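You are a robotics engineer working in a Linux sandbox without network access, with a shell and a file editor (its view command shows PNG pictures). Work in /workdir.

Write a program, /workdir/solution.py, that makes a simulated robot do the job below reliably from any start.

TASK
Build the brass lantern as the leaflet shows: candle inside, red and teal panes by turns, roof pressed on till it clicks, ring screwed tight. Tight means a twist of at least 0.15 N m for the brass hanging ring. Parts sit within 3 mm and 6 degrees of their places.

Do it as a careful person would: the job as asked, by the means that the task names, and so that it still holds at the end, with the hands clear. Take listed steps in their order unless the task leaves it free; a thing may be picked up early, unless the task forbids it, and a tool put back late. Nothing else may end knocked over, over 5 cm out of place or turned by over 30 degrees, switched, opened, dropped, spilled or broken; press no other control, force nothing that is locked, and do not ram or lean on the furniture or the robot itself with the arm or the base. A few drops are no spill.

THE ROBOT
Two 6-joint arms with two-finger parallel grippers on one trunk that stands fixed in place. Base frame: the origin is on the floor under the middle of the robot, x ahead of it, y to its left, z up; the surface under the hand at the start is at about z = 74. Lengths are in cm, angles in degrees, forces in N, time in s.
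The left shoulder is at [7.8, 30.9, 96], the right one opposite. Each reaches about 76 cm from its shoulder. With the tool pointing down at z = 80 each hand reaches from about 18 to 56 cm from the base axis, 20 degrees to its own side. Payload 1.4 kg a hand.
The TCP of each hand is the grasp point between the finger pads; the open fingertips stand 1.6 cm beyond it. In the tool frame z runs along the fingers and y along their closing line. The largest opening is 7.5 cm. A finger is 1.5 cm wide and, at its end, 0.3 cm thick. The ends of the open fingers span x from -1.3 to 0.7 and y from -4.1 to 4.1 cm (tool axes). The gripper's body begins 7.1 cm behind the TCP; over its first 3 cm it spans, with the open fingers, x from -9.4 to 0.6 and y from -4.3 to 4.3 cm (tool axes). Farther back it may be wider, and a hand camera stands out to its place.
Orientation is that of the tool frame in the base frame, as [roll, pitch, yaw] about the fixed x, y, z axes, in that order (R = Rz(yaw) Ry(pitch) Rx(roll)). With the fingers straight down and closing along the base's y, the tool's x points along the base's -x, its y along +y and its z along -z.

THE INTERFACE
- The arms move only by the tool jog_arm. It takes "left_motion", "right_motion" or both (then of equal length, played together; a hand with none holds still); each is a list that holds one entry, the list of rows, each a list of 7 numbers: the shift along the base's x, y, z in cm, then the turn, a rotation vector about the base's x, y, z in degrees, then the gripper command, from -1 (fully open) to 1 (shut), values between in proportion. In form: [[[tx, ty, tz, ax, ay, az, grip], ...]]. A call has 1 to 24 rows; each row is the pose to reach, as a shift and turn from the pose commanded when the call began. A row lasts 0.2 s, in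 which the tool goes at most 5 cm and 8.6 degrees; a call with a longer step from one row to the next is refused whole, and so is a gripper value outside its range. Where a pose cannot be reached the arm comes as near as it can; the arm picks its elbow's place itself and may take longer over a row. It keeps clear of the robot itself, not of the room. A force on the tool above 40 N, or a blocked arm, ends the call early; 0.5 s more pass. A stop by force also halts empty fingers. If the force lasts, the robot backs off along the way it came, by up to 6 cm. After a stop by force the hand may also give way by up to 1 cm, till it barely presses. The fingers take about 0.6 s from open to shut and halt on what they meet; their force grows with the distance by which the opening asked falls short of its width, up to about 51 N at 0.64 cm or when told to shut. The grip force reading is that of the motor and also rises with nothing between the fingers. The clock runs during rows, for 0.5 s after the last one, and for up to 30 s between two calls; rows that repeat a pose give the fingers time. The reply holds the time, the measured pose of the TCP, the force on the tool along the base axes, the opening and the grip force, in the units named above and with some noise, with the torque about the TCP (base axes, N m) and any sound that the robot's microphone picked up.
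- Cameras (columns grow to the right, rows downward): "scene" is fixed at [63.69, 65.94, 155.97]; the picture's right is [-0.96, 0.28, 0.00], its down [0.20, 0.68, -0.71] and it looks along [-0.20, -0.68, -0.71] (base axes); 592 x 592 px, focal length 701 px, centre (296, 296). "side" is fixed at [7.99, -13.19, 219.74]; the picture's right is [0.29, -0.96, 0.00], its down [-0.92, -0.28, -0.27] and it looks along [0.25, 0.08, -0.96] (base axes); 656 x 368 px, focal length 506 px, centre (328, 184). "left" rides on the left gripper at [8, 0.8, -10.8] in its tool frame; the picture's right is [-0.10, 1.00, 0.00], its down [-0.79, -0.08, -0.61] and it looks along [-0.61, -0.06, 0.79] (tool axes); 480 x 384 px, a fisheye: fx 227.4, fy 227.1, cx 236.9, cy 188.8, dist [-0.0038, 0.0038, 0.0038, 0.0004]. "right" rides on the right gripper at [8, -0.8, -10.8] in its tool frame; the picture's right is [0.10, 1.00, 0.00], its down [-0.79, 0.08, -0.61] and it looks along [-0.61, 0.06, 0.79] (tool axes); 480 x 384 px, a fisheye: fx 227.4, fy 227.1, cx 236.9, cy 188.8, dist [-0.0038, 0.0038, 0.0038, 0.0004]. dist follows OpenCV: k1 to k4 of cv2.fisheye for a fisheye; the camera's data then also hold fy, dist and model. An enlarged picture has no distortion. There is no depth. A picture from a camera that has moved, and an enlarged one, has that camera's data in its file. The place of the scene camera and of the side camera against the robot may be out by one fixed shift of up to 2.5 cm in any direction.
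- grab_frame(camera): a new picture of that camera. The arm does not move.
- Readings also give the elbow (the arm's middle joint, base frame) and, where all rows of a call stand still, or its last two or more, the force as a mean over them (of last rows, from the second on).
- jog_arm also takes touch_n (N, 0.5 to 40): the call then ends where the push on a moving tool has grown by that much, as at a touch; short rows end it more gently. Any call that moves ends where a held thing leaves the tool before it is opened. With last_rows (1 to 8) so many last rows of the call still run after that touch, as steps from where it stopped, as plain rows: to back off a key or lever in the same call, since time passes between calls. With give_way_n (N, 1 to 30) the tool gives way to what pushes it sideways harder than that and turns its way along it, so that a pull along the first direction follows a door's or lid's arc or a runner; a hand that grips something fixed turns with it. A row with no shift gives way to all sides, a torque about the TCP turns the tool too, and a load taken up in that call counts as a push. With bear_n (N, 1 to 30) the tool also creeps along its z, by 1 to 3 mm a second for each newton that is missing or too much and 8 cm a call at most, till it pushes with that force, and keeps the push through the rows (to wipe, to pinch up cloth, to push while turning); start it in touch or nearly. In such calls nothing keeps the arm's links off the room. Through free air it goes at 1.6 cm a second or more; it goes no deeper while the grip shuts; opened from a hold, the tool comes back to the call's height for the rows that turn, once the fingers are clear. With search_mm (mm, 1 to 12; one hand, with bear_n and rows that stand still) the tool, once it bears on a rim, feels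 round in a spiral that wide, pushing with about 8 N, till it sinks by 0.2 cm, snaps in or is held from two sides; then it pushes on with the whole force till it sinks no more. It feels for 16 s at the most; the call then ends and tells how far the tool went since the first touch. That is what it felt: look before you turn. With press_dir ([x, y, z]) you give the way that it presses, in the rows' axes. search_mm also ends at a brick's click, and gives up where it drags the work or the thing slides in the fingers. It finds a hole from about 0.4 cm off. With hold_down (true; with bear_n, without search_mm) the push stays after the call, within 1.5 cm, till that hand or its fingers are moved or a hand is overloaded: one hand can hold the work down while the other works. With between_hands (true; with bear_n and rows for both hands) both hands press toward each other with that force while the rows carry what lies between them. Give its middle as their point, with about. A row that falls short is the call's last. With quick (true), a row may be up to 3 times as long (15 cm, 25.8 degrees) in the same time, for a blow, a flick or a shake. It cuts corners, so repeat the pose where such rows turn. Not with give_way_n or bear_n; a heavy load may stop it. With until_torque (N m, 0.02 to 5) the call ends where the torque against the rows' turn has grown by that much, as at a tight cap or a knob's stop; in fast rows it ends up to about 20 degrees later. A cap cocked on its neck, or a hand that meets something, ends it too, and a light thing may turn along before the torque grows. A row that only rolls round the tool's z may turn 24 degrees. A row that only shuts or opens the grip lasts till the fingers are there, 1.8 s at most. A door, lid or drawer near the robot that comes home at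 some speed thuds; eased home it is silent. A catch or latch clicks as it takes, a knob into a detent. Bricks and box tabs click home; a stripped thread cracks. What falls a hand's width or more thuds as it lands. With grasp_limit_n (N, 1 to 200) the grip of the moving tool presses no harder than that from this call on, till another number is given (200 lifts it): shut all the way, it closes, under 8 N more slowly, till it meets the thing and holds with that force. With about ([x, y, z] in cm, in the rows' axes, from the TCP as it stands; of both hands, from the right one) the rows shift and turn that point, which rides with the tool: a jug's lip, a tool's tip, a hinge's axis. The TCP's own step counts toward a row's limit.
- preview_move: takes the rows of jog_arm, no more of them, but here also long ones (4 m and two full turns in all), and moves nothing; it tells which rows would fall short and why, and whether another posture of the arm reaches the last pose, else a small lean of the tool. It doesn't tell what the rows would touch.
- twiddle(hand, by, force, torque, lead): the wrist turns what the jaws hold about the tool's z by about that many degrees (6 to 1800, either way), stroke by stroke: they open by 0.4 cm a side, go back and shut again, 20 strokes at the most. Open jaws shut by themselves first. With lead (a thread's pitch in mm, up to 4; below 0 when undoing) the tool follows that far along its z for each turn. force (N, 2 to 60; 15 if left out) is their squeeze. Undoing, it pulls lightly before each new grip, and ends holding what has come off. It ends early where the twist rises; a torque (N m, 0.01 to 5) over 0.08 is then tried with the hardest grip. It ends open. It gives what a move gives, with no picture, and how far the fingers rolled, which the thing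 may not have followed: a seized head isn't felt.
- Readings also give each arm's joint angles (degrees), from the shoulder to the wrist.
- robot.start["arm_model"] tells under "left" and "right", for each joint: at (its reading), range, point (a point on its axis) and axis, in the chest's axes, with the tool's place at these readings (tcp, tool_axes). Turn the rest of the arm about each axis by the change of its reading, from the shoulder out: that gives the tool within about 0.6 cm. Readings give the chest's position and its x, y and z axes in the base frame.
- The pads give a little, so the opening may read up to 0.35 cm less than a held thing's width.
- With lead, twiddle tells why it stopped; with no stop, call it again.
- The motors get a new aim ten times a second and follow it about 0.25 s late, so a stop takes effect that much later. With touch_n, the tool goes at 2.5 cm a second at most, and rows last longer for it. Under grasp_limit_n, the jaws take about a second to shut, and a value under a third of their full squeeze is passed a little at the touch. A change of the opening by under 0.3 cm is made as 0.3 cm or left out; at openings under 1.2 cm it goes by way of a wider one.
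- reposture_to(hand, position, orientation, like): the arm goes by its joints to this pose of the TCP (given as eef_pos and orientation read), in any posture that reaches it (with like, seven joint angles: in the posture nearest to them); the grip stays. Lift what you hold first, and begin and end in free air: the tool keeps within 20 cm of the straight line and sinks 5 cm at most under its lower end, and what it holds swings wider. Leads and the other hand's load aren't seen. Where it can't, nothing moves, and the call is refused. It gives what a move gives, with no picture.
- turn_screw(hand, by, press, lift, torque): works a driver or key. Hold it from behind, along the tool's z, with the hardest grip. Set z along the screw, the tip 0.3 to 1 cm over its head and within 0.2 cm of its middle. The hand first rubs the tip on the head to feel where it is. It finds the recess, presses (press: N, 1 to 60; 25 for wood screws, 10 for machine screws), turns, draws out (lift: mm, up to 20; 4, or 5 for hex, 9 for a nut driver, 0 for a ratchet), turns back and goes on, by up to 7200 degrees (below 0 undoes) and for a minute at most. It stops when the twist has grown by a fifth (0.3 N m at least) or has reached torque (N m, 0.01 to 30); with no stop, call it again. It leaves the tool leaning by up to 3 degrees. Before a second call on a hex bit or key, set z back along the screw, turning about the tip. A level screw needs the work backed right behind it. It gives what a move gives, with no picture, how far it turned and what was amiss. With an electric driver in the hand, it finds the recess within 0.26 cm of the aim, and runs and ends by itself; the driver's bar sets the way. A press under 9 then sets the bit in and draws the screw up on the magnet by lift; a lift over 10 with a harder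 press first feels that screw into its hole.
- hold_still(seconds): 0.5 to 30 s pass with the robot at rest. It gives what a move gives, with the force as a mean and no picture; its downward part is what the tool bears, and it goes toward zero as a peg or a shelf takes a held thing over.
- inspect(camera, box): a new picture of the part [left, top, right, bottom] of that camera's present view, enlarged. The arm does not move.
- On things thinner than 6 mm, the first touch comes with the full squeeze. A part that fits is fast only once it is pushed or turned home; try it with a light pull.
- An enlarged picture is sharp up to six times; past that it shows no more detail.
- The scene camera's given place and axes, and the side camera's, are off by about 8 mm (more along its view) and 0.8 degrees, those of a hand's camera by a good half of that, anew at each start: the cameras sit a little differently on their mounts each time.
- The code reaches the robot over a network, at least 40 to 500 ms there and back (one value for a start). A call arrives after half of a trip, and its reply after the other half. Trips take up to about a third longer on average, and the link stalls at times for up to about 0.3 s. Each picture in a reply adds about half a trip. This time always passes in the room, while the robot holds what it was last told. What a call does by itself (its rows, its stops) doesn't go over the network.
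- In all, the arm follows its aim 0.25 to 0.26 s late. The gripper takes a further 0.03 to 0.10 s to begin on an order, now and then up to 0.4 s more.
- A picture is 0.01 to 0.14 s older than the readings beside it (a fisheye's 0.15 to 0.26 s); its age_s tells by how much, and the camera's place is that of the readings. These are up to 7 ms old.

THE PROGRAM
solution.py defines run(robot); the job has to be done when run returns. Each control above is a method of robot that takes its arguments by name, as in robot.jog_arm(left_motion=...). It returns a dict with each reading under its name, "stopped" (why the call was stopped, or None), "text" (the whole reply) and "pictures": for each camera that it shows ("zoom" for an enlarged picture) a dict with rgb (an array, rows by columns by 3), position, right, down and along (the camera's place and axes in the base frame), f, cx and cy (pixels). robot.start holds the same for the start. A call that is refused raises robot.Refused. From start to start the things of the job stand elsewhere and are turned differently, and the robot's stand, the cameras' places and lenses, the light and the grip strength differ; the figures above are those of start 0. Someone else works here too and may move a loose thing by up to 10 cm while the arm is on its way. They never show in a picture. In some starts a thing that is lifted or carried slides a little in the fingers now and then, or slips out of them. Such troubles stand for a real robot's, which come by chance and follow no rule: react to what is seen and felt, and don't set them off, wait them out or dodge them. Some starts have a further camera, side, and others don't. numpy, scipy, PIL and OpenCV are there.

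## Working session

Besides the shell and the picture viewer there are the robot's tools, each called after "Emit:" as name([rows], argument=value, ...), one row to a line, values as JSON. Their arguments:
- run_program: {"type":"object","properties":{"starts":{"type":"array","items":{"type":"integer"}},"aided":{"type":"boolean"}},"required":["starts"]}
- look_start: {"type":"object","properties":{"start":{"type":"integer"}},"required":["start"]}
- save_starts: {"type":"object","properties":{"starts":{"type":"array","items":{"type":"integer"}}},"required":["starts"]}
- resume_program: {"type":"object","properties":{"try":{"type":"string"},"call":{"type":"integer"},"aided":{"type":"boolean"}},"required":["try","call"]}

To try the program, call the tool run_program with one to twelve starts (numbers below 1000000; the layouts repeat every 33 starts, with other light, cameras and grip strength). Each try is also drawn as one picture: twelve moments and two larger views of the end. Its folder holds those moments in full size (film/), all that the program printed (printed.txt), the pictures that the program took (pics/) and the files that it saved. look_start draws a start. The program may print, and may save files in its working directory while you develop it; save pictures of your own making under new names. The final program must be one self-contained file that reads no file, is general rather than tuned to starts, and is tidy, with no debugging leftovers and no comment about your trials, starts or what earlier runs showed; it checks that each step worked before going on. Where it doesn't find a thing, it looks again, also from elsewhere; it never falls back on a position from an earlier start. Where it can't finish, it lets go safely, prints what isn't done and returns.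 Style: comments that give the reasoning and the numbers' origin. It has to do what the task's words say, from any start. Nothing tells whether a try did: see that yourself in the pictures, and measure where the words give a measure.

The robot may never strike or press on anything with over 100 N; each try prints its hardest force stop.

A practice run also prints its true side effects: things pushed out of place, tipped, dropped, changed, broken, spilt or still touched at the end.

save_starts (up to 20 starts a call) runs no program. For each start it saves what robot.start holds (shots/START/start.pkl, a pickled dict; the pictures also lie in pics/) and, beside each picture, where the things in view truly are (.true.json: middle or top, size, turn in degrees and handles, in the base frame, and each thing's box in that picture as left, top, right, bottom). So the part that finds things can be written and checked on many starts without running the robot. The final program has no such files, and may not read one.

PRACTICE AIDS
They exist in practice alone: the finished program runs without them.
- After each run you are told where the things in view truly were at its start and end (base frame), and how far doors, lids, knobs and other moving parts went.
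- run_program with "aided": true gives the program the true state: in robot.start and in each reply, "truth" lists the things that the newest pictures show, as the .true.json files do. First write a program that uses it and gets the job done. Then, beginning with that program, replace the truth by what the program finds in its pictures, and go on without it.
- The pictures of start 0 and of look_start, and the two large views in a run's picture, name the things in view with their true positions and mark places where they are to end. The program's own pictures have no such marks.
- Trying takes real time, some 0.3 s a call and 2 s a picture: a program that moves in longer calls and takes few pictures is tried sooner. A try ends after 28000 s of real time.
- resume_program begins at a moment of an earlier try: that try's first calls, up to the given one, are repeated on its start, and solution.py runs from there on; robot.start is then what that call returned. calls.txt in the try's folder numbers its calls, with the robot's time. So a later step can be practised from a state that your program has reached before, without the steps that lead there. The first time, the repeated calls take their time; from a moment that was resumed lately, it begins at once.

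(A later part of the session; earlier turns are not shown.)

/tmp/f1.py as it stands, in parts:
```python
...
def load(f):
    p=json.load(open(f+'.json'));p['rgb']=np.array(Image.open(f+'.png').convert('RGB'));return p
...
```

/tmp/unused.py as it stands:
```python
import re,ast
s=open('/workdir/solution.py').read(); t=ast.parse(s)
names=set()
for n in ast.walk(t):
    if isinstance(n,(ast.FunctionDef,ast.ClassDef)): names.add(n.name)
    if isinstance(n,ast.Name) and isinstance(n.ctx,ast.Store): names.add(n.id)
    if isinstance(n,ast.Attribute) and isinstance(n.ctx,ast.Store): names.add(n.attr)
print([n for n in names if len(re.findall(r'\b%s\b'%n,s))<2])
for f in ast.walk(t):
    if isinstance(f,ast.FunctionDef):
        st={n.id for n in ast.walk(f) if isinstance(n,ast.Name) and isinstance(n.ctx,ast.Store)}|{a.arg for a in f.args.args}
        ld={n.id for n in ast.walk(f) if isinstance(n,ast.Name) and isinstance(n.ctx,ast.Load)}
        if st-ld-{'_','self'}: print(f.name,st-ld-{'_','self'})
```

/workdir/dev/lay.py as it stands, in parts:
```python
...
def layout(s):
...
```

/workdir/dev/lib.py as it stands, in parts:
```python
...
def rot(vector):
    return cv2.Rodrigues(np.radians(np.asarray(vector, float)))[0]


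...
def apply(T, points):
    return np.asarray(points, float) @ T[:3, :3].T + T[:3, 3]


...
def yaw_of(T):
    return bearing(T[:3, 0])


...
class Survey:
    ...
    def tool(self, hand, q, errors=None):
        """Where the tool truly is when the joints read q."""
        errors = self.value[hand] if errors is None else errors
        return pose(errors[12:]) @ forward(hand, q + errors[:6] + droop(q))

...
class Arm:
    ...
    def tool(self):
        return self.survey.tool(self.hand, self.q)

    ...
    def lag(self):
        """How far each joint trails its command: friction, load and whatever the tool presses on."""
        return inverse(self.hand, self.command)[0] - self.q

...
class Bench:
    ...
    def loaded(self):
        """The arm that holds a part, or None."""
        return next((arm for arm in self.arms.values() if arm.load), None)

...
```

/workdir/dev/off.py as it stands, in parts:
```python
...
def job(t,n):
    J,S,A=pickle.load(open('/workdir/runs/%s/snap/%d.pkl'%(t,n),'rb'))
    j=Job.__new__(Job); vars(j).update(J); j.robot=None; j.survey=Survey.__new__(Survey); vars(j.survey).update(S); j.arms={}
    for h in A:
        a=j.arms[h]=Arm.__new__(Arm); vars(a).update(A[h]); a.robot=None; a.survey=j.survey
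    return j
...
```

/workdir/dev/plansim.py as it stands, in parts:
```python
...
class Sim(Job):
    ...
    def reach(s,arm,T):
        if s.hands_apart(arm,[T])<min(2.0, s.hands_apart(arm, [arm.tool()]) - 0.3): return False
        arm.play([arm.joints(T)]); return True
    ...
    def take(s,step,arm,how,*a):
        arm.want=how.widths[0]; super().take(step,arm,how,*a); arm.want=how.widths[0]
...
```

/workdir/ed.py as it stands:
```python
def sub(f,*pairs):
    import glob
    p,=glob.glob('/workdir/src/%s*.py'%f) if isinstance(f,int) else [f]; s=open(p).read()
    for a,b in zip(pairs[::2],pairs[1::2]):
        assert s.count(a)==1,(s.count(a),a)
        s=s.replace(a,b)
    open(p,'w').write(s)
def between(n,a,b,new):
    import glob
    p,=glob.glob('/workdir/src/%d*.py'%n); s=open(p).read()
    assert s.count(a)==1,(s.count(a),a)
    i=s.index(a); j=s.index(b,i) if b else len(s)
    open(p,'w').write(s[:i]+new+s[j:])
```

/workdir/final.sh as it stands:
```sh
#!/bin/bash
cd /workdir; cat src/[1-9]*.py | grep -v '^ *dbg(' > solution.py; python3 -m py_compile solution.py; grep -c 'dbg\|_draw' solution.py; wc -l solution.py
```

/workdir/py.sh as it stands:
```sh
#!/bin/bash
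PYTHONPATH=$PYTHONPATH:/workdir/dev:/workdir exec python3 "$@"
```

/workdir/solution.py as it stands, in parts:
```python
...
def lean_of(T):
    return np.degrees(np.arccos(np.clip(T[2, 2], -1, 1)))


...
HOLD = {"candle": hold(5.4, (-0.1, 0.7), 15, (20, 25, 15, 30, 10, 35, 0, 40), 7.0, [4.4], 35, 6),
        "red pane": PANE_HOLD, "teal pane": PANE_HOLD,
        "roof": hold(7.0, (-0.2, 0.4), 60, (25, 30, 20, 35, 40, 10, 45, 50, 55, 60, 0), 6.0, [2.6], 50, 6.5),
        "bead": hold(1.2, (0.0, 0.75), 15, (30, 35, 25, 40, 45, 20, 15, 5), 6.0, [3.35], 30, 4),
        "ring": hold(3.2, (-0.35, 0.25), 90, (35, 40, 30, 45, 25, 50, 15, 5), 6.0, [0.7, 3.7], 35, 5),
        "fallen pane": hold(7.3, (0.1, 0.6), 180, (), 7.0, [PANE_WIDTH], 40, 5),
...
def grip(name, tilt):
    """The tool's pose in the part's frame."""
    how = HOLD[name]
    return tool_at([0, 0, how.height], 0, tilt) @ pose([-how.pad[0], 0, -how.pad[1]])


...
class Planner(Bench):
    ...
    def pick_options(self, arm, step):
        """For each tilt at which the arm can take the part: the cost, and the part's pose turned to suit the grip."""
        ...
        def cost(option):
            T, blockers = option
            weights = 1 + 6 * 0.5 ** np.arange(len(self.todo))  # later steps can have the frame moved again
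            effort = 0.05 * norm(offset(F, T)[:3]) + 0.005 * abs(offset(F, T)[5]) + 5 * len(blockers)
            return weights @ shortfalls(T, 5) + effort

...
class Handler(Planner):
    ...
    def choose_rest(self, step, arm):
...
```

View /tmp/m1.png

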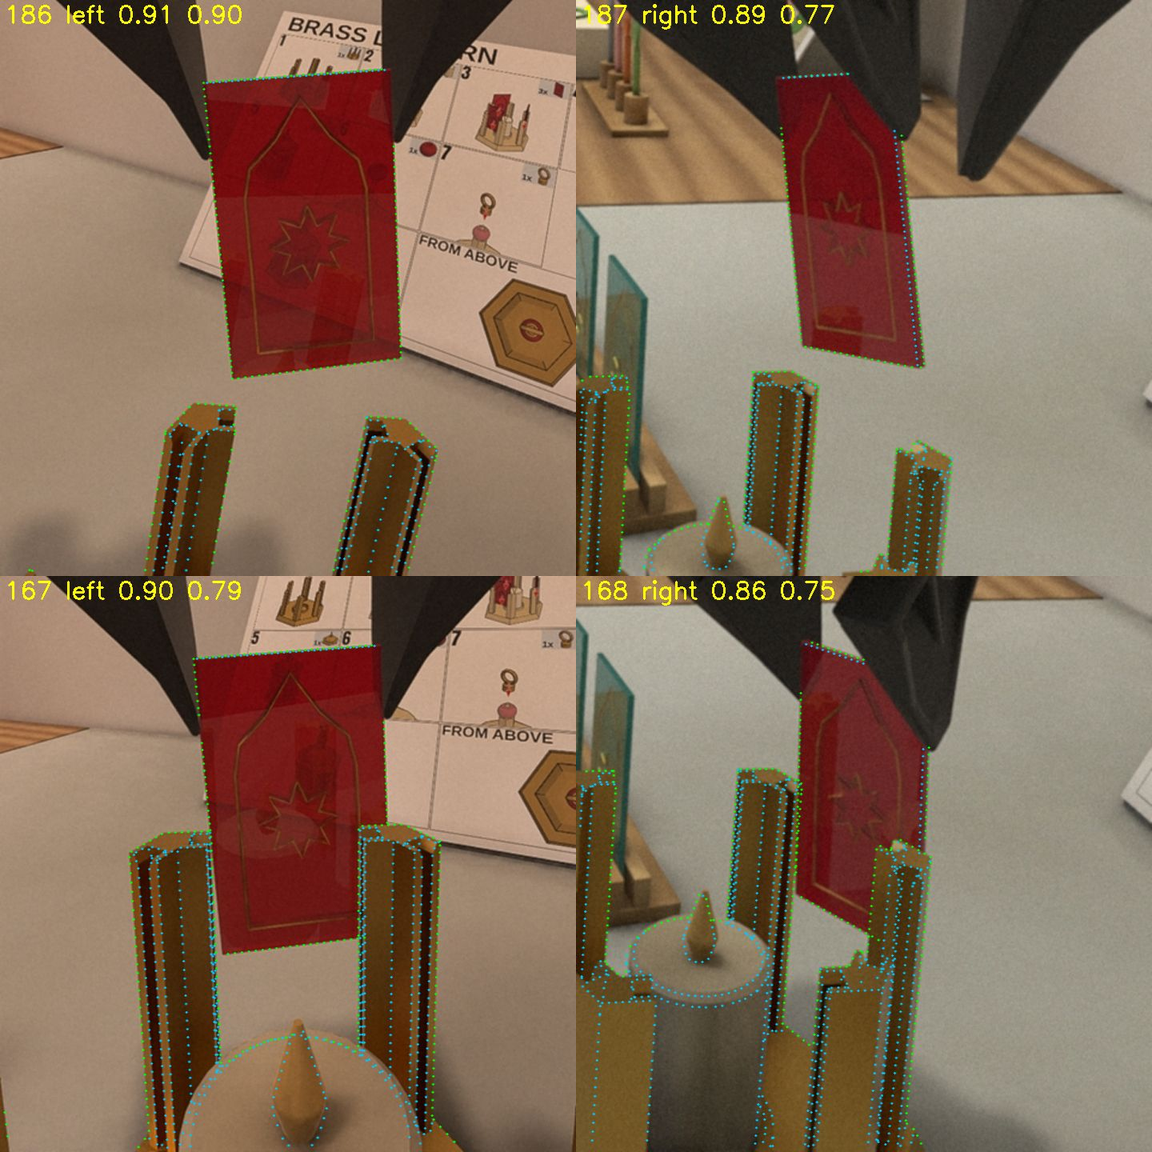

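```bash
cd /workdir && cat > /tmp/t2.py <<'EOF'
from off import *
import re
rows=[]
for d in sorted(glob.glob('/workdir/runs/02[36]_*')):
    t=os.path.basename(d); lines=open(d+'/log.txt',errors='ignore').read().split('\n')
    for i,l in enumerate(lines):
        m=re.match(r'\[(\d+) .*corners \[ ?(-?[\d.]+)\]',l)
        if not m: continue
        n=int(m[1]); a=job(t,n).loaded(); b=job(t,n+1).loaded(); c=job(t,n+2).loaded()
        if not(a and b and c): continue
        A,B,C=[x.tool()@a.load.T for x in (a,b,c)]
        side=min((-1,1),key=lambda s:apply(A,[0,2.7*s,0])[2]); k=[0,2.7*side,0]
        R=rot([0,0,yaw_of(A)]).T
        d1=R@(apply(B,k)-apply(A,k))*[1,side,1]; d2=R@(apply(C,k)-apply(A,k))*[1,side,1]
        z0=re.findall(r'lower 0 \[(.*?)\]',lines[i-1])[0].split()[2]
        pushed='lower 0' in lines[i-2]
        print(t,n,side,'z0',z0,'P' if pushed else ' ',d1,d2,'lag',a.lag(),b.lag(),'dq',b.q-a.q)
EOF
./py.sh /tmp/t2.py > /tmp/t2.txt; grep 026_start25 /tmp/t2.txt | tr -s ' '; cut -d'l' -f1 /tmp/t2.txt | tr -s ' ' | sed 's/^02._start//' | paste - - | column -t -s$'\t'
```

```text
026_start25 159 1 z0 0. P [0.24 0.02 1.05] [ 0.59 -0.11 0.99] lag [-0.08 0.16 0.52 -1. 0.47 -0.33] [-0.07 2.07 0.77 -1.07 0.62 0.11] dq [ 3.13 13.35 -25.23 22.15 7.11 -0.93]
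026_start25 194 1 z0 -0.07 P [0.13 0.1 0.58] [ 0.71 -0.15 0.62] lag [ 0.05 -0.66 0.9 0.12 0.58 -0.18] [ 0.06 1.27 -0.29 1.63 0.54 -0.34] dq [ 3.14 13.61 -24.83 22.58 7.12 -0.3 ]
026_start25 223 1 z0 0.21 [-0.15 0.34 -0.89] [-0.14 0.39 -1.3 ] lag [-0.2 -0.15 0.59 -0.73 0.03 -0.22] [ 0.14 0.15 0.17 -0.19 0.95 -0.08] dq [ 3.04 15.36 -24.82 21.76 6.37 -0.41]
026_start25 252 1 z0 0.1 [ 0.05 0.2 -1.05] [ 0.01 0.25 -1.42] lag [-0.12 0.18 0.52 -0.84 -0.32 -0.04] [-0. -0.27 0.51 -0.58 0.17 -0.25] dq [ 8.58 -0.09 2.45 -3.09 16.1 -0.51]
026_start25 284 -1 z0 0.17 [-0.05 0.25 -1.07] [ 0.06 0.34 -1.38] lag [-0.26 0.3 0.36 -0.81 -0.51 -0.24] [-0.16 0.97 -1.42 0.83 -0.62 -0.06] dq [ -3.81 15.06 -23.85 20.11 -8.41 -0.24]
026_start25 316 -1 z0 0.22 [-0.15 0.36 -1.1 ] [-0.02 0.43 -1.46] lag [-0.1 0.14 0.27 -0.47 -0.43 -0.12] [-0.03 0.59 -0.95 0.77 -0.52 0.05] dq [ -2.56 14.97 -21.26 19.69 -4.92 -1.28]
026_start25 345 1 z0 0.07 [-0.24 0.19 -1.04] [-0.26 0.22 -1.21] lag [-0.13 -0.25 0.92 -1.1 -0.24 -0.33] [ 0.2 0.59 -0.98 0.99 0.69 0.15] dq [ 2.17 15.79 -22.95 20.25 3.59 0.68]
026_start25 381 1 z0 0.06 [ 0.04 0.36 -1.21] [ 0. 0.29 -1.17] lag [-0.09 -0.08 0.23 -0.56 -0.37 -0.35] [ 0.18 -0.46 -0.15 0.08 0.31 -0.3 ] dq [ 6.26 -0.32 2.96 -2.84 14.42 -2.89]bash: column: command not found
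```

```bash
cd /workdir; cut -d'l' -f1 /tmp/t2.txt | tr -s ' ' | sed 's/^02._start//' | paste - - 
```

```text
66 123 -1 z0 0.01 [-0.07 0.32 -0.95] [-0.06 0.31 -1.19] 	66 154 1 z0 -0.01 [-0.15 0.26 -0.91] [-0.04 0.27 -1.15] 
66 187 -1 z0 -0.48 [ 0.05 0.31 -0.27] [ 0.02 0.37 -0.67] 	66 217 -1 z0 0.02 [ 0.02 0.21 -0.86] [ 0.06 0.2 -1.12] 
66 298 1 z0 0.01 [-0.16 0.33 -0.9 ] [-0.18 0.3 -1.16] 	66 332 1 z0 -0.25 [0.06 0.13 0.06] [ 0.04 0.31 -0.75] 
67 126 -1 z0 -0.08 [ 0.06 0.28 -0.84] [ 0.06 0.28 -1.04] 	67 157 1 z0 0.19 [-0.33 0.25 -1.06] [-0.24 0.28 -1.39] 
67 191 1 z0 0.16 [-0.1 0.22 -1.05] [-0.1 0.26 -1.03] 	67 225 1 z0 0.35 P [0. 0. 0.] [-0.8 -0.1 2.11] 
67 250 1 z0 0.31 [ 0.01 0.33 -1.12] [-0.02 0.3 -1.25] 	67 282 -1 z0 -0.21 [-0.08 0.2 -0.5 ] [-0.09 0.22 -0.78] 
67 315 1 z0 0.25 [-0.11 0.34 -1.24] [-0.15 0.35 -1.37] 	68 132 -1 z0 0.23 [-0.11 0.24 -1.19] [-0.07 0.16 -1.46] 
68 178 1 z0 0.18 [-0.24 0.18 -1.15] [-0.13 0.22 -1.29] 	68 211 -1 z0 0.22 [ 0.02 0.28 -0.65] [-0.03 0.3 -1.64] 
68 254 -1 z0 0.06 [-0.01 0.07 -0.84] [-0.02 0.08 -1.33] 	68 286 -1 z0 0.02 [-0.14 0.17 -1.08] [-0.02 0.22 -1.05] 
68 315 1 z0 -0.02 [ 0.07 0.45 -0.87] [ 0.06 0.45 -1.09] 	70 131 1 z0 0.34 P [-0.09 0.48 -0.78] [-0.13 0.47 -1.38] 
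70 159 1 z0 0.03 [ 0.13 0.25 -0.85] [ 0.1 0.22 -1.11] 	70 190 -1 z0 0.16 [-0.09 0.19 -1.07] [-0.05 0.18 -1.21] 
70 223 -1 z0 0.07 [-0.14 0.27 -0.94] [-0.1 0.3 -1.39] 	70 255 1 z0 0.04 [-0.15 0.27 -0.98] [-0.13 0.29 -1.15] 
70 288 1 z0 0.21 [-0. 0.29 -0.7 ] [-0. 0.29 -1.37] 	71 134 -1 z0 0.11 [-0.07 0.3 -1.18] [-0.03 0.22 -1.37] 
71 165 1 z0 0.14 [-0.16 0.35 -1.15] [-0.08 0.39 -1.46] 	71 199 1 z0 -0.28 [ 0.13 0.24 -0.49] [ 0.07 0.24 -1.11] 
71 240 1 z0 0.09 [ 0.06 0.18 -1.06] [-0.07 0.27 -1.53] 	71 288 -1 z0 -0.16 P [-0.09 0.24 -0.77] [-0.01 0.28 -0.97] 
71 325 1 z0 -0.1 P [-0. 0.32 -0.42] [-0.07 0.32 -0.99] 	72 117 1 z0 0.39 [-0.1 0.38 -1.37] [-0.07 0.39 -1.37] 
72 154 1 z0 0.35 P [0. 0. 0.] [-1.21 -0.26 2.27] 	72 185 1 z0 0.17 [ 0.02 0.37 -0.98] [ 0.06 0.27 -1.24] 
72 216 -1 z0 0.02 [-0.16 0.15 -0.99] [-0.09 0.17 -1.2 ] 	72 245 -1 z0 0.04 [-0.12 0.06 -1.03] [-0.1 0.11 -1.25] 
72 277 1 z0 0.02 [-0.05 0.16 -0.93] [ 0.01 0.19 -1.05] 	72 310 -1 z0 0.16 [-0.07 0.32 -0.57] [-0.1 0.22 -1.44] 
73 160 1 z0 0.06 [-0.12 0.22 -0.86] [-0.03 0.3 -1.19] 	73 192 -1 z0 0.15 [ 0. 0.1 -1.06] [-0. 0.12 -1.23] 
73 225 -1 z0 0.33 [-0.03 0.28 -1.23] [-0.01 0.29 -1.45] 	73 256 -1 z0 0.06 [-0.04 0.22 -1.03] [ 0.03 0.26 -1.25] 
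73 289 1 z0 -0.08 P [-0.28 0.28 -0.92] [-0.22 0.23 -1.06] 	73 327 -1 z0 0.17 [ 0.03 0.25 -0.79] [ 0.01 0.23 -1.44] 
74 139 -1 z0 0.08 [-0.2 0.31 -0.88] [-0.19 0.3 -1.21] 	74 169 1 z0 0.13 [-0.11 0.35 -0.96] [-0.09 0.38 -1.41] 
74 199 -1 z0 0.07 [-0.06 0.15 -0.7 ] [ 0.04 0.18 -1.31] 	74 227 1 z0 0.13 [ 0.01 0.35 -1. ] [ 0.02 0.25 -1.41] 
74 259 -1 z0 0.12 [-0.05 0.22 -1.08] [-0.05 0.23 -1.32] 	74 294 1 z0 0.07 [-0.1 0.39 -0.78] [ 0.01 0.45 -1.21] 
75 131 -1 z0 0.28 [-0.09 0.11 -1.05] [-0.11 0.1 -1.23] 	75 160 1 z0 0.29 [-0.06 0.52 -1.23] [-0.06 0.49 -1.57] 
75 191 1 z0 0.15 [-0.02 0.12 -1.35] [-0.01 0.15 -1.37] 	75 220 1 z0 0.09 [ 0.05 0.38 -0.95] [ 0.04 0.26 -1.21] 
75 253 -1 z0 0.05 [ 0.06 0.27 -0.76] [-0.01 0.2 -1.14] 	75 282 1 z0 -0.1 [-0.09 0.13 -0.6 ] [-0.07 0.17 -0.96] 
76 130 -1 z0 0.04 [ 0.12 0.33 -0.74] [ 0.08 0.28 -1.17] 	76 160 1 z0 -0.06 [-0.02 0.3 -0.66] [ 0.01 0.33 -0.99] 
76 191 -1 z0 0.16 [-0.09 0.2 -0.82] [-0.04 0.2 -1.17] 	76 220 -1 z0 -0.14 [-0.14 0.11 -0.71] [-0.07 0.11 -0.81] 
76 252 1 z0 0.02 [ 0.09 0.44 -0.86] [-0.07 0.29 -1.12] 	76 286 -1 z0 -0.11 [ 0.03 0.23 -0.66] [ 0.08 0.31 -0.89] 
78 129 -1 z0 0.1 [-0.04 0.38 -0.88] [ 0.06 0.4 -1.16] 	78 158 1 z0 0.04 [-0.04 0.15 -0.93] [-0.05 0.08 -1.2 ] 
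78 188 1 z0 0.01 [ 0.1 0.36 -0.85] [ 0. 0.36 -0.97] 	78 219 1 z0 0.16 [-0.01 0.39 -0.74] [-0.05 0.31 -1.31] 
78 248 -1 z0 0.07 [ 0.06 0.2 -1.02] [ 0.04 0.21 -1.21] 	78 277 1 z0 0.01 [-0.07 0.25 -0.81] [-0.08 0.3 -1.15] 
81 137 -1 z0 -0.12 [-0.21 0.21 -0.82] [-0.09 0.24 -1.05] 	81 168 1 z0 0.36 [-0.23 0.4 -1.43] [-0.17 0.43 -1.62] 
81 199 1 z0 -0.39 [-0.1 0.47 -0.38] [-0.09 0.45 -0.66] 	81 266 1 z0 0.21 [ 0.09 0.43 -1.28] [ 0.11 0.36 -1.51] 
81 333 -1 z0 0.16 [-0.11 0.11 -1.16] [-0.06 0.25 -1.2 ] 	81 407 -1 z0 0.21 [-0.06 0.27 -1.03] [-0.07 0.3 -1.39] 
23 155 -1 z0 -0.03 [-0.07 0.11 -0.9 ] [-0.01 0.13 -1.24] 	23 186 1 z0 0.27 [-0.16 0.31 -1. ] [-0.16 0.31 -1.42] 
23 217 -1 z0 0.22 [ 0.01 0.2 -1.22] [ 0.01 0.24 -1.39] 	23 253 -1 z0 0.24 P [ 0.03 0.1 -0.93] [ 0.03 0.18 -1.13] 
23 285 -1 z0 0.38 [ 0.07 0.38 -1.41] [-0.08 0.32 -1.53] 	23 317 1 z0 0.07 [-0.11 0.41 -0.82] [-0.08 0.37 -1.18] 
25 159 1 z0 0. P [0.24 0.02 1.05] [ 0.59 -0.11 0.99] 	25 194 1 z0 -0.07 P [0.13 0.1 0.58] [ 0.71 -0.15 0.62] 
25 223 1 z0 0.21 [-0.15 0.34 -0.89] [-0.14 0.39 -1.3 ] 	25 252 1 z0 0.1 [ 0.05 0.2 -1.05] [ 0.01 0.25 -1.42] 
25 284 -1 z0 0.17 [-0.05 0.25 -1.07] [ 0.06 0.34 -1.38] 	25 316 -1 z0 0.22 [-0.15 0.36 -1.1 ] [-0.02 0.43 -1.46] 
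25 345 1 z0 0.07 [-0.24 0.19 -1.04] [-0.26 0.22 -1.21] 	25 381 1 z0 0.06 [ 0.04 0.36 -1.21] [ 0. 0.29 -1.17] 
29 154 1 z0 0.36 [-0.05 0.43 -1.07] [-0.08 0.4 -1.36] 	29 184 -1 z0 -0.21 [-0.04 0.4 -0.49] [ 0.08 0.35 -0.65] 
29 238 1 z0 -0.11 [-0.01 0.23 -0.66] [-0.03 0.21 -1. ] 	29 268 1 z0 0.1 [-0.03 0.18 -1.11] [-0.03 0.16 -1.28] 
29 299 1 z0 0.03 [ 0.05 0.27 -0.63] [ 0.05 0.16 -1.4 ] 	29 330 -1 z0 0.16 [ 0.04 0.04 -1.09] [ 0.11 0.07 -1.21] 
33 168 -1 z0 0.08 [-0.11 0.24 -0.92] [-0.07 0.25 -1.43] 	33 198 1 z0 0.13 [-0.03 0.22 -1.1 ] [-0.06 0.25 -1.34] 
33 234 1 z0 0.04 [-0. 0.36 -0.51] [-0.03 0.32 -1.11] 	33 276 1 z0 0.24 [-0.02 0.23 -1.12] [-0.03 0.2 -1.47] 
33 309 -1 z0 0.17 [-0.11 0.12 -1.05] [-0.04 0.18 -1.31] 	33 339 1 z0 -0.03 [-0.02 0.35 -0.84] [-0.07 0.32 -1. ] 
48 148 -1 z0 0.28 [-0. 0.25 -1.43] [ 0. 0.29 -1.41] 	48 177 1 z0 0.08 [-0.16 0.25 -0.78] [-0.13 0.24 -1.33] 
48 213 1 z0 -0.05 P [-0.01 0.32 -0.67] [ 0.01 0.18 -0.8 ] 	48 291 1 z0 0.18 [-0. 0.26 -1.21] [-0.03 0.32 -1.51] 
48 324 -1 z0 0.06 [-0.1 0.01 -1.05] [-0.01 0.1 -1.25] 	48 357 1 z0 0.27 [-0.03 0.49 -1.26] [-0.02 0.48 -1.44] 
```

```bash
cd /workdir && ./final.sh; awk 'length>120{print FILENAME": "FNR": "length}' solution.py; python3 /tmp/unused.py; grep -n -i 'start [0-9]\|trial\|earlier run\|open(\|pickle\|truth' solution.py; diff /tmp/final_024.py solution.py
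```

```text
0
2142 solution.py
['put_candle', 'run', 'put_pane', 'put_bead', 'put_ring', 'put_roof', '__add__']
hold {'tilts', 'approach', 'height', 'period', 'opening', 'force', 'widths', 'pad'}
216a217
> FRAME_RADIUS = 8.31  # to the corners of its foot
232c233
<     base = lathe([(8.31, 0), (8.31, 0.5), (7.62, FLOOR)], 6, BRASS)
---
>     base = lathe([(FRAME_RADIUS, 0), (FRAME_RADIUS, 0.5), (7.62, FLOOR)], 6, BRASS)
281c282
< BULK = {"frame": [(0, 0, 8.3, FLOOR), (0, 0, 7.3, POST_TOP)], "candle": [(0, 0, 2.2, 6.5), (0, 0, 0.5, 8.6)],
---
> BULK = {"frame": [(0, 0, FRAME_RADIUS, FLOOR), (0, 0, 7.3, POST_TOP)], "candle": [(0, 0, 2.2, 6.5), (0, 0, 0.5, 8.6)],
1226c1227,1228
<     Once a part has left the place where it waited, astray is the point where it was last known to be.
---
>     Once a part has left the place where it waited, astray is the point where it was last known to be. While it has
>     to make way for the frame, lane holds points along that way.
1235c1237
<                             astray=None, placed=False, fastened=False, entries=0, failed_grips=[])
---
>                             astray=None, lane=[], shifts=0, placed=False, fastened=False, entries=0, failed_grips=[])
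1273a1276,1277
>         if step.lane:  # it is only set aside for now
>             return np.inf
1302,1308c1306,1307
<     def free_spots(self):
<         """Places on the table to which the frame can slide in a straight line."""
<         here, things = self.place("frame")[:2, 3], self.obstacles(without=["frame"])[1:]
< 
<         def gaps(xy):
<             return norm(things[:, :2] - np.linspace(here, xy, 20)[:, None], axis=2).min(0) - things[:, 2] - 8.3
< 
---
>     def frame_spots(self):
>         """Places on the table for the frame, each with the things that a straight slide there passes within 3 cm."""
1310,1311c1309,1315
<         spots = spots[(spots @ self.table.T).max(1) < -2.5, :2]
<         return [here] + [xy for xy in spots if (gaps(xy) > np.minimum(3.0, gaps(here) - 0.1)).all()]
---
>         spots = np.r_[[self.place("frame")[:2, 3]], spots[(spots @ self.table.T).max(1) < -2.5, :2]]
>         lanes, names, blocks = np.linspace(spots[0], spots, 20)[:, :, None], {*self.survey.current, "litter"}, {}
>         for name in names - {"frame"}:
>             bulk = self.obstacles(without=names - {name})[1:]
>             gaps = norm(lanes - bulk[:, :2], axis=3).min(0) - bulk[:, 2] - FRAME_RADIUS
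>             blocks[name] = (gaps < np.minimum(3.0, gaps[0] - 0.1)).any(1)
>         return [(xy, {name for name in blocks if blocks[name][i]}) for i, xy in enumerate(spots)]
1314c1318,1321
<         """If the next step is out of reach, or on an empty frame any step, moves the frame to the best free spot."""
---
>         """If the next step is out of reach, or on an empty frame any step, moves the frame to the best spot.
> 
>         If a part has to make way first, its step is returned instead.
>         """
1315a1323,1324
>         movable = {step.name: step for step, able in zip(self.todo, carriers)
>                    if able and step.shifts < 2 and not self.loaded()}
1324c1333,1334
<         def cost(T):
---
>         def cost(option):
>             T, blockers = option
1326c1336,1341
<             return weights @ shortfalls(T, 5) + 0.05 * norm(offset(F, T)[:3]) + 0.005 * abs(offset(F, T)[5])
---
>             effort = 0.05 * norm(offset(F, T)[:3]) + 0.005 * abs(offset(F, T)[5]) + 5 * len(blockers)
>             return weights @ shortfalls(T, 5) + effort
> 
>         def squared(xy, turn):
>             """The left arm, which brings the panes, does best with a slot square to it."""
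>             return standing(*xy, yaw_of(F) + wrap(bearing(xy - shoulder("left")[:2]) + 30 - yaw_of(F), 60) + turn)
1333,1336c1348,1350
<                 return
<             # The left arm, which brings the panes, does best with a slot square to it.
<             goal = min((standing(*xy, yaw_of(F) + wrap(bearing(xy - shoulder("left")[:2]) + 30 - yaw_of(F), 60) + a)
<                         for xy in self.free_spots() for a in ((0, 60) if empty else (0, 60, -60))), key=cost)
---
>                 break
>             goal, blockers = min(((squared(xy, a), names) for xy, names in self.frame_spots() if names <= set(movable)
>                                   for a in ((0, 60) if empty else (0, 60, -60))), key=cost)
1338c1352
<                 return
---
>                 break
1342,1345c1356,1363
<             if (np.abs(offset(F, goal)[[0, 1, 5]]) < [1.2, 1.2, 5]).all():
<                 return
<             if not empty or shortfalls(F, 0).max() >= 0.5:
<                 self.slide_frame(goal)
---
>             if (np.abs(offset(F, goal)[[0, 1, 5]]) < [1.2, 1.2, 5]).all() or empty and shortfalls(F, 0).max() < 0.5:
>                 break
>             if blockers:
>                 blocker = movable[min(blockers)]
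>                 blocker.lane = list(np.linspace(F[:2, 3], goal[:2, 3], 10))
>                 return blocker
>             self.slide_frame(goal)
>         return None
1659c1677
<     def resting_places(self, arm):
---
>     def resting_places(self, step, arm):
1672a1691,1693
>         if step.lane:  # the hand needs room to take it up again beside the lantern
>             aside = norm(spots[:, None] - step.lane, axis=2).min(1) - FRAME_RADIUS - BULK[name][0][2]
>             costs += np.maximum(0, 8 - aside) ** 2 / 4
1688,1689c1709,1711
<         for i in sorted(free, key=lambda i: costs[i]):  # failing all that, as it hangs from an upright tool
<             yield resting(i, 0, (tool_at([0, 0, 0], 0, 10) @ arm.load.T)[:3, :3])
---
>         for tilt in (10, 30, 50):  # failing all that, as it hangs from a tool that is as upright as will reach
>             for i in sorted(free, key=lambda i: costs[i]):
>                 yield resting(i, 0, (tool_at([0, 0, 0], 0, tilt) @ arm.load.T)[:3, :3])
1691c1713
<     def choose_rest(self, arm):
---
>     def choose_rest(self, step, arm):
1703c1725
<         for P in self.resting_places(arm):
---
>         for P in self.resting_places(step, arm):
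1713c1735
<         P, G = self.choose_rest(arm), inv(arm.load.T)
---
>         P, G = self.choose_rest(step, arm), inv(arm.load.T)
1743c1765
<         if arm.hand == step.hand:
---
>         if arm.hand == step.hand and not step.lane:
1750a1773,1781
>     def set_aside(self, step):
>         """Takes a part out of the frame's way, to wait elsewhere for its turn."""
>         arm = self.loaded() or self.fetch(step)
>         self.set_down(step, arm)
>         if not any(self.sight(camera, step.name, standing(*step.astray[:2]), True) for camera in self.cameras(arm)):
>             raise Trouble("the %s doesn't stand where it was set down" % step.name)
>         step.astray, step.lane, step.shifts, self.litter = None, [], step.shifts + 1, []
>         self.todo.pop(0)
> 
1979,1980d2009
<         if step.name not in ("bead", "ring"):  # under the roof the posts can't be gripped
<             self.arrange()
2022a2052,2053
>         if step.lane:
>             return self.set_aside(step)
2023a2055,2057
>             blocker = step.name not in ("bead", "ring") and self.arrange()  # under the roof no post can be gripped
>             if blocker:
>                 return self.todo.insert(0, blocker)
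2103c2137
<         print("Not done:", ", ".join(step.name for step in job.todo))
---
>         print("Not done:", ", ".join(step.name for step in job.todo[bool(job.todo[0].lane):]))
```

```bash
cd /workdir && cat > /tmp/e2.py <<'EOF'
from ed import *
sub(7,'''        def cost(option):
            T, blockers = option
''','''        def cost(option):
            """In cm of missing reach. Each part to be set aside is one more carry, so it needs a clear gain."""
            T, blockers = option
''','''    to make way for the frame, lane holds points along that way.
''','''    to make way for the frame, lane holds points along that way; shifts counts how often it did.
''')
EOF
./py.sh /tmp/e2.py
cat > /tmp/t3.py <<'EOF'
from plansim import *
bad=0
for n in range(32):
    L=layout(n)
    if n==23: L['frame']=[43.4,-12.6,0]
    s=Sim(L); s.todo.pop(0); st=s.todo[0]; a=s.arms['left']
    o=s.pick_options(a,st); t=min(o,key=lambda t:abs(t-35))
    s.take(st,a,HOLD[st.name],o[t][1],grip(st.name,t),None)
    try: P=s.choose_rest(st,a); print(n,P[:3,3].round(0),round(lean_of(P)),end=' | ')
    except Trouble as e: print(n,e); bad+=1
print('no room:',bad)
EOF
./py.sh /tmp/t3.py; ./final.sh; awk 'length>120{print FILENAME": "FNR": "length}' solution.py; cp solution.py /tmp/final_027.py
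```

```text
0 [38. -1. 74.] 25 | 1 [32. 11. 74.] 25 | 2 [42.  9. 74.] 25 | 3 [37.  6. 74.] 25 | 4 [32. 16. 74.] 25 | 5 [35. 11. 74.] 25 | 6 [30. 18. 74.] 25 | 7 [35. 11. 74.] 25 | 8 [32. 18. 74.] 25 | 9 [51. 10. 74.] 10 | 10 [35. 25. 74.] 25 | 11 [40. 23. 74.] 25 | 12 [33.  3. 74.] 10 | 13 [34. 12. 74.] 0 | 14 [40. 13. 74.] 25 | 15 [40.  6. 74.] 25 | 16 [40. 21. 74.] 25 | 17 [28. 18. 74.] 10 | 18 [40.  4. 74.] 25 | 19 [40. 25. 74.] 25 | 20 [32. 11. 74.] 25 | 21 [47. 20. 74.] 25 | 22 [35. -6. 74.] 25 | 23 [40.  9. 74.] 25 | 24 [35. 23. 74.] 25 | 25 [38. -4. 74.] 25 | 26 [35.  9. 74.] 25 | 27 [47. 11. 74.] 25 | 28 [42. 18. 74.] 25 | 29 [28.  8. 74.] 10 | 30 [45.  4. 74.] 25 | 31 [30. 28. 74.] 25 | no room: 0
0
2143 solution.py
```

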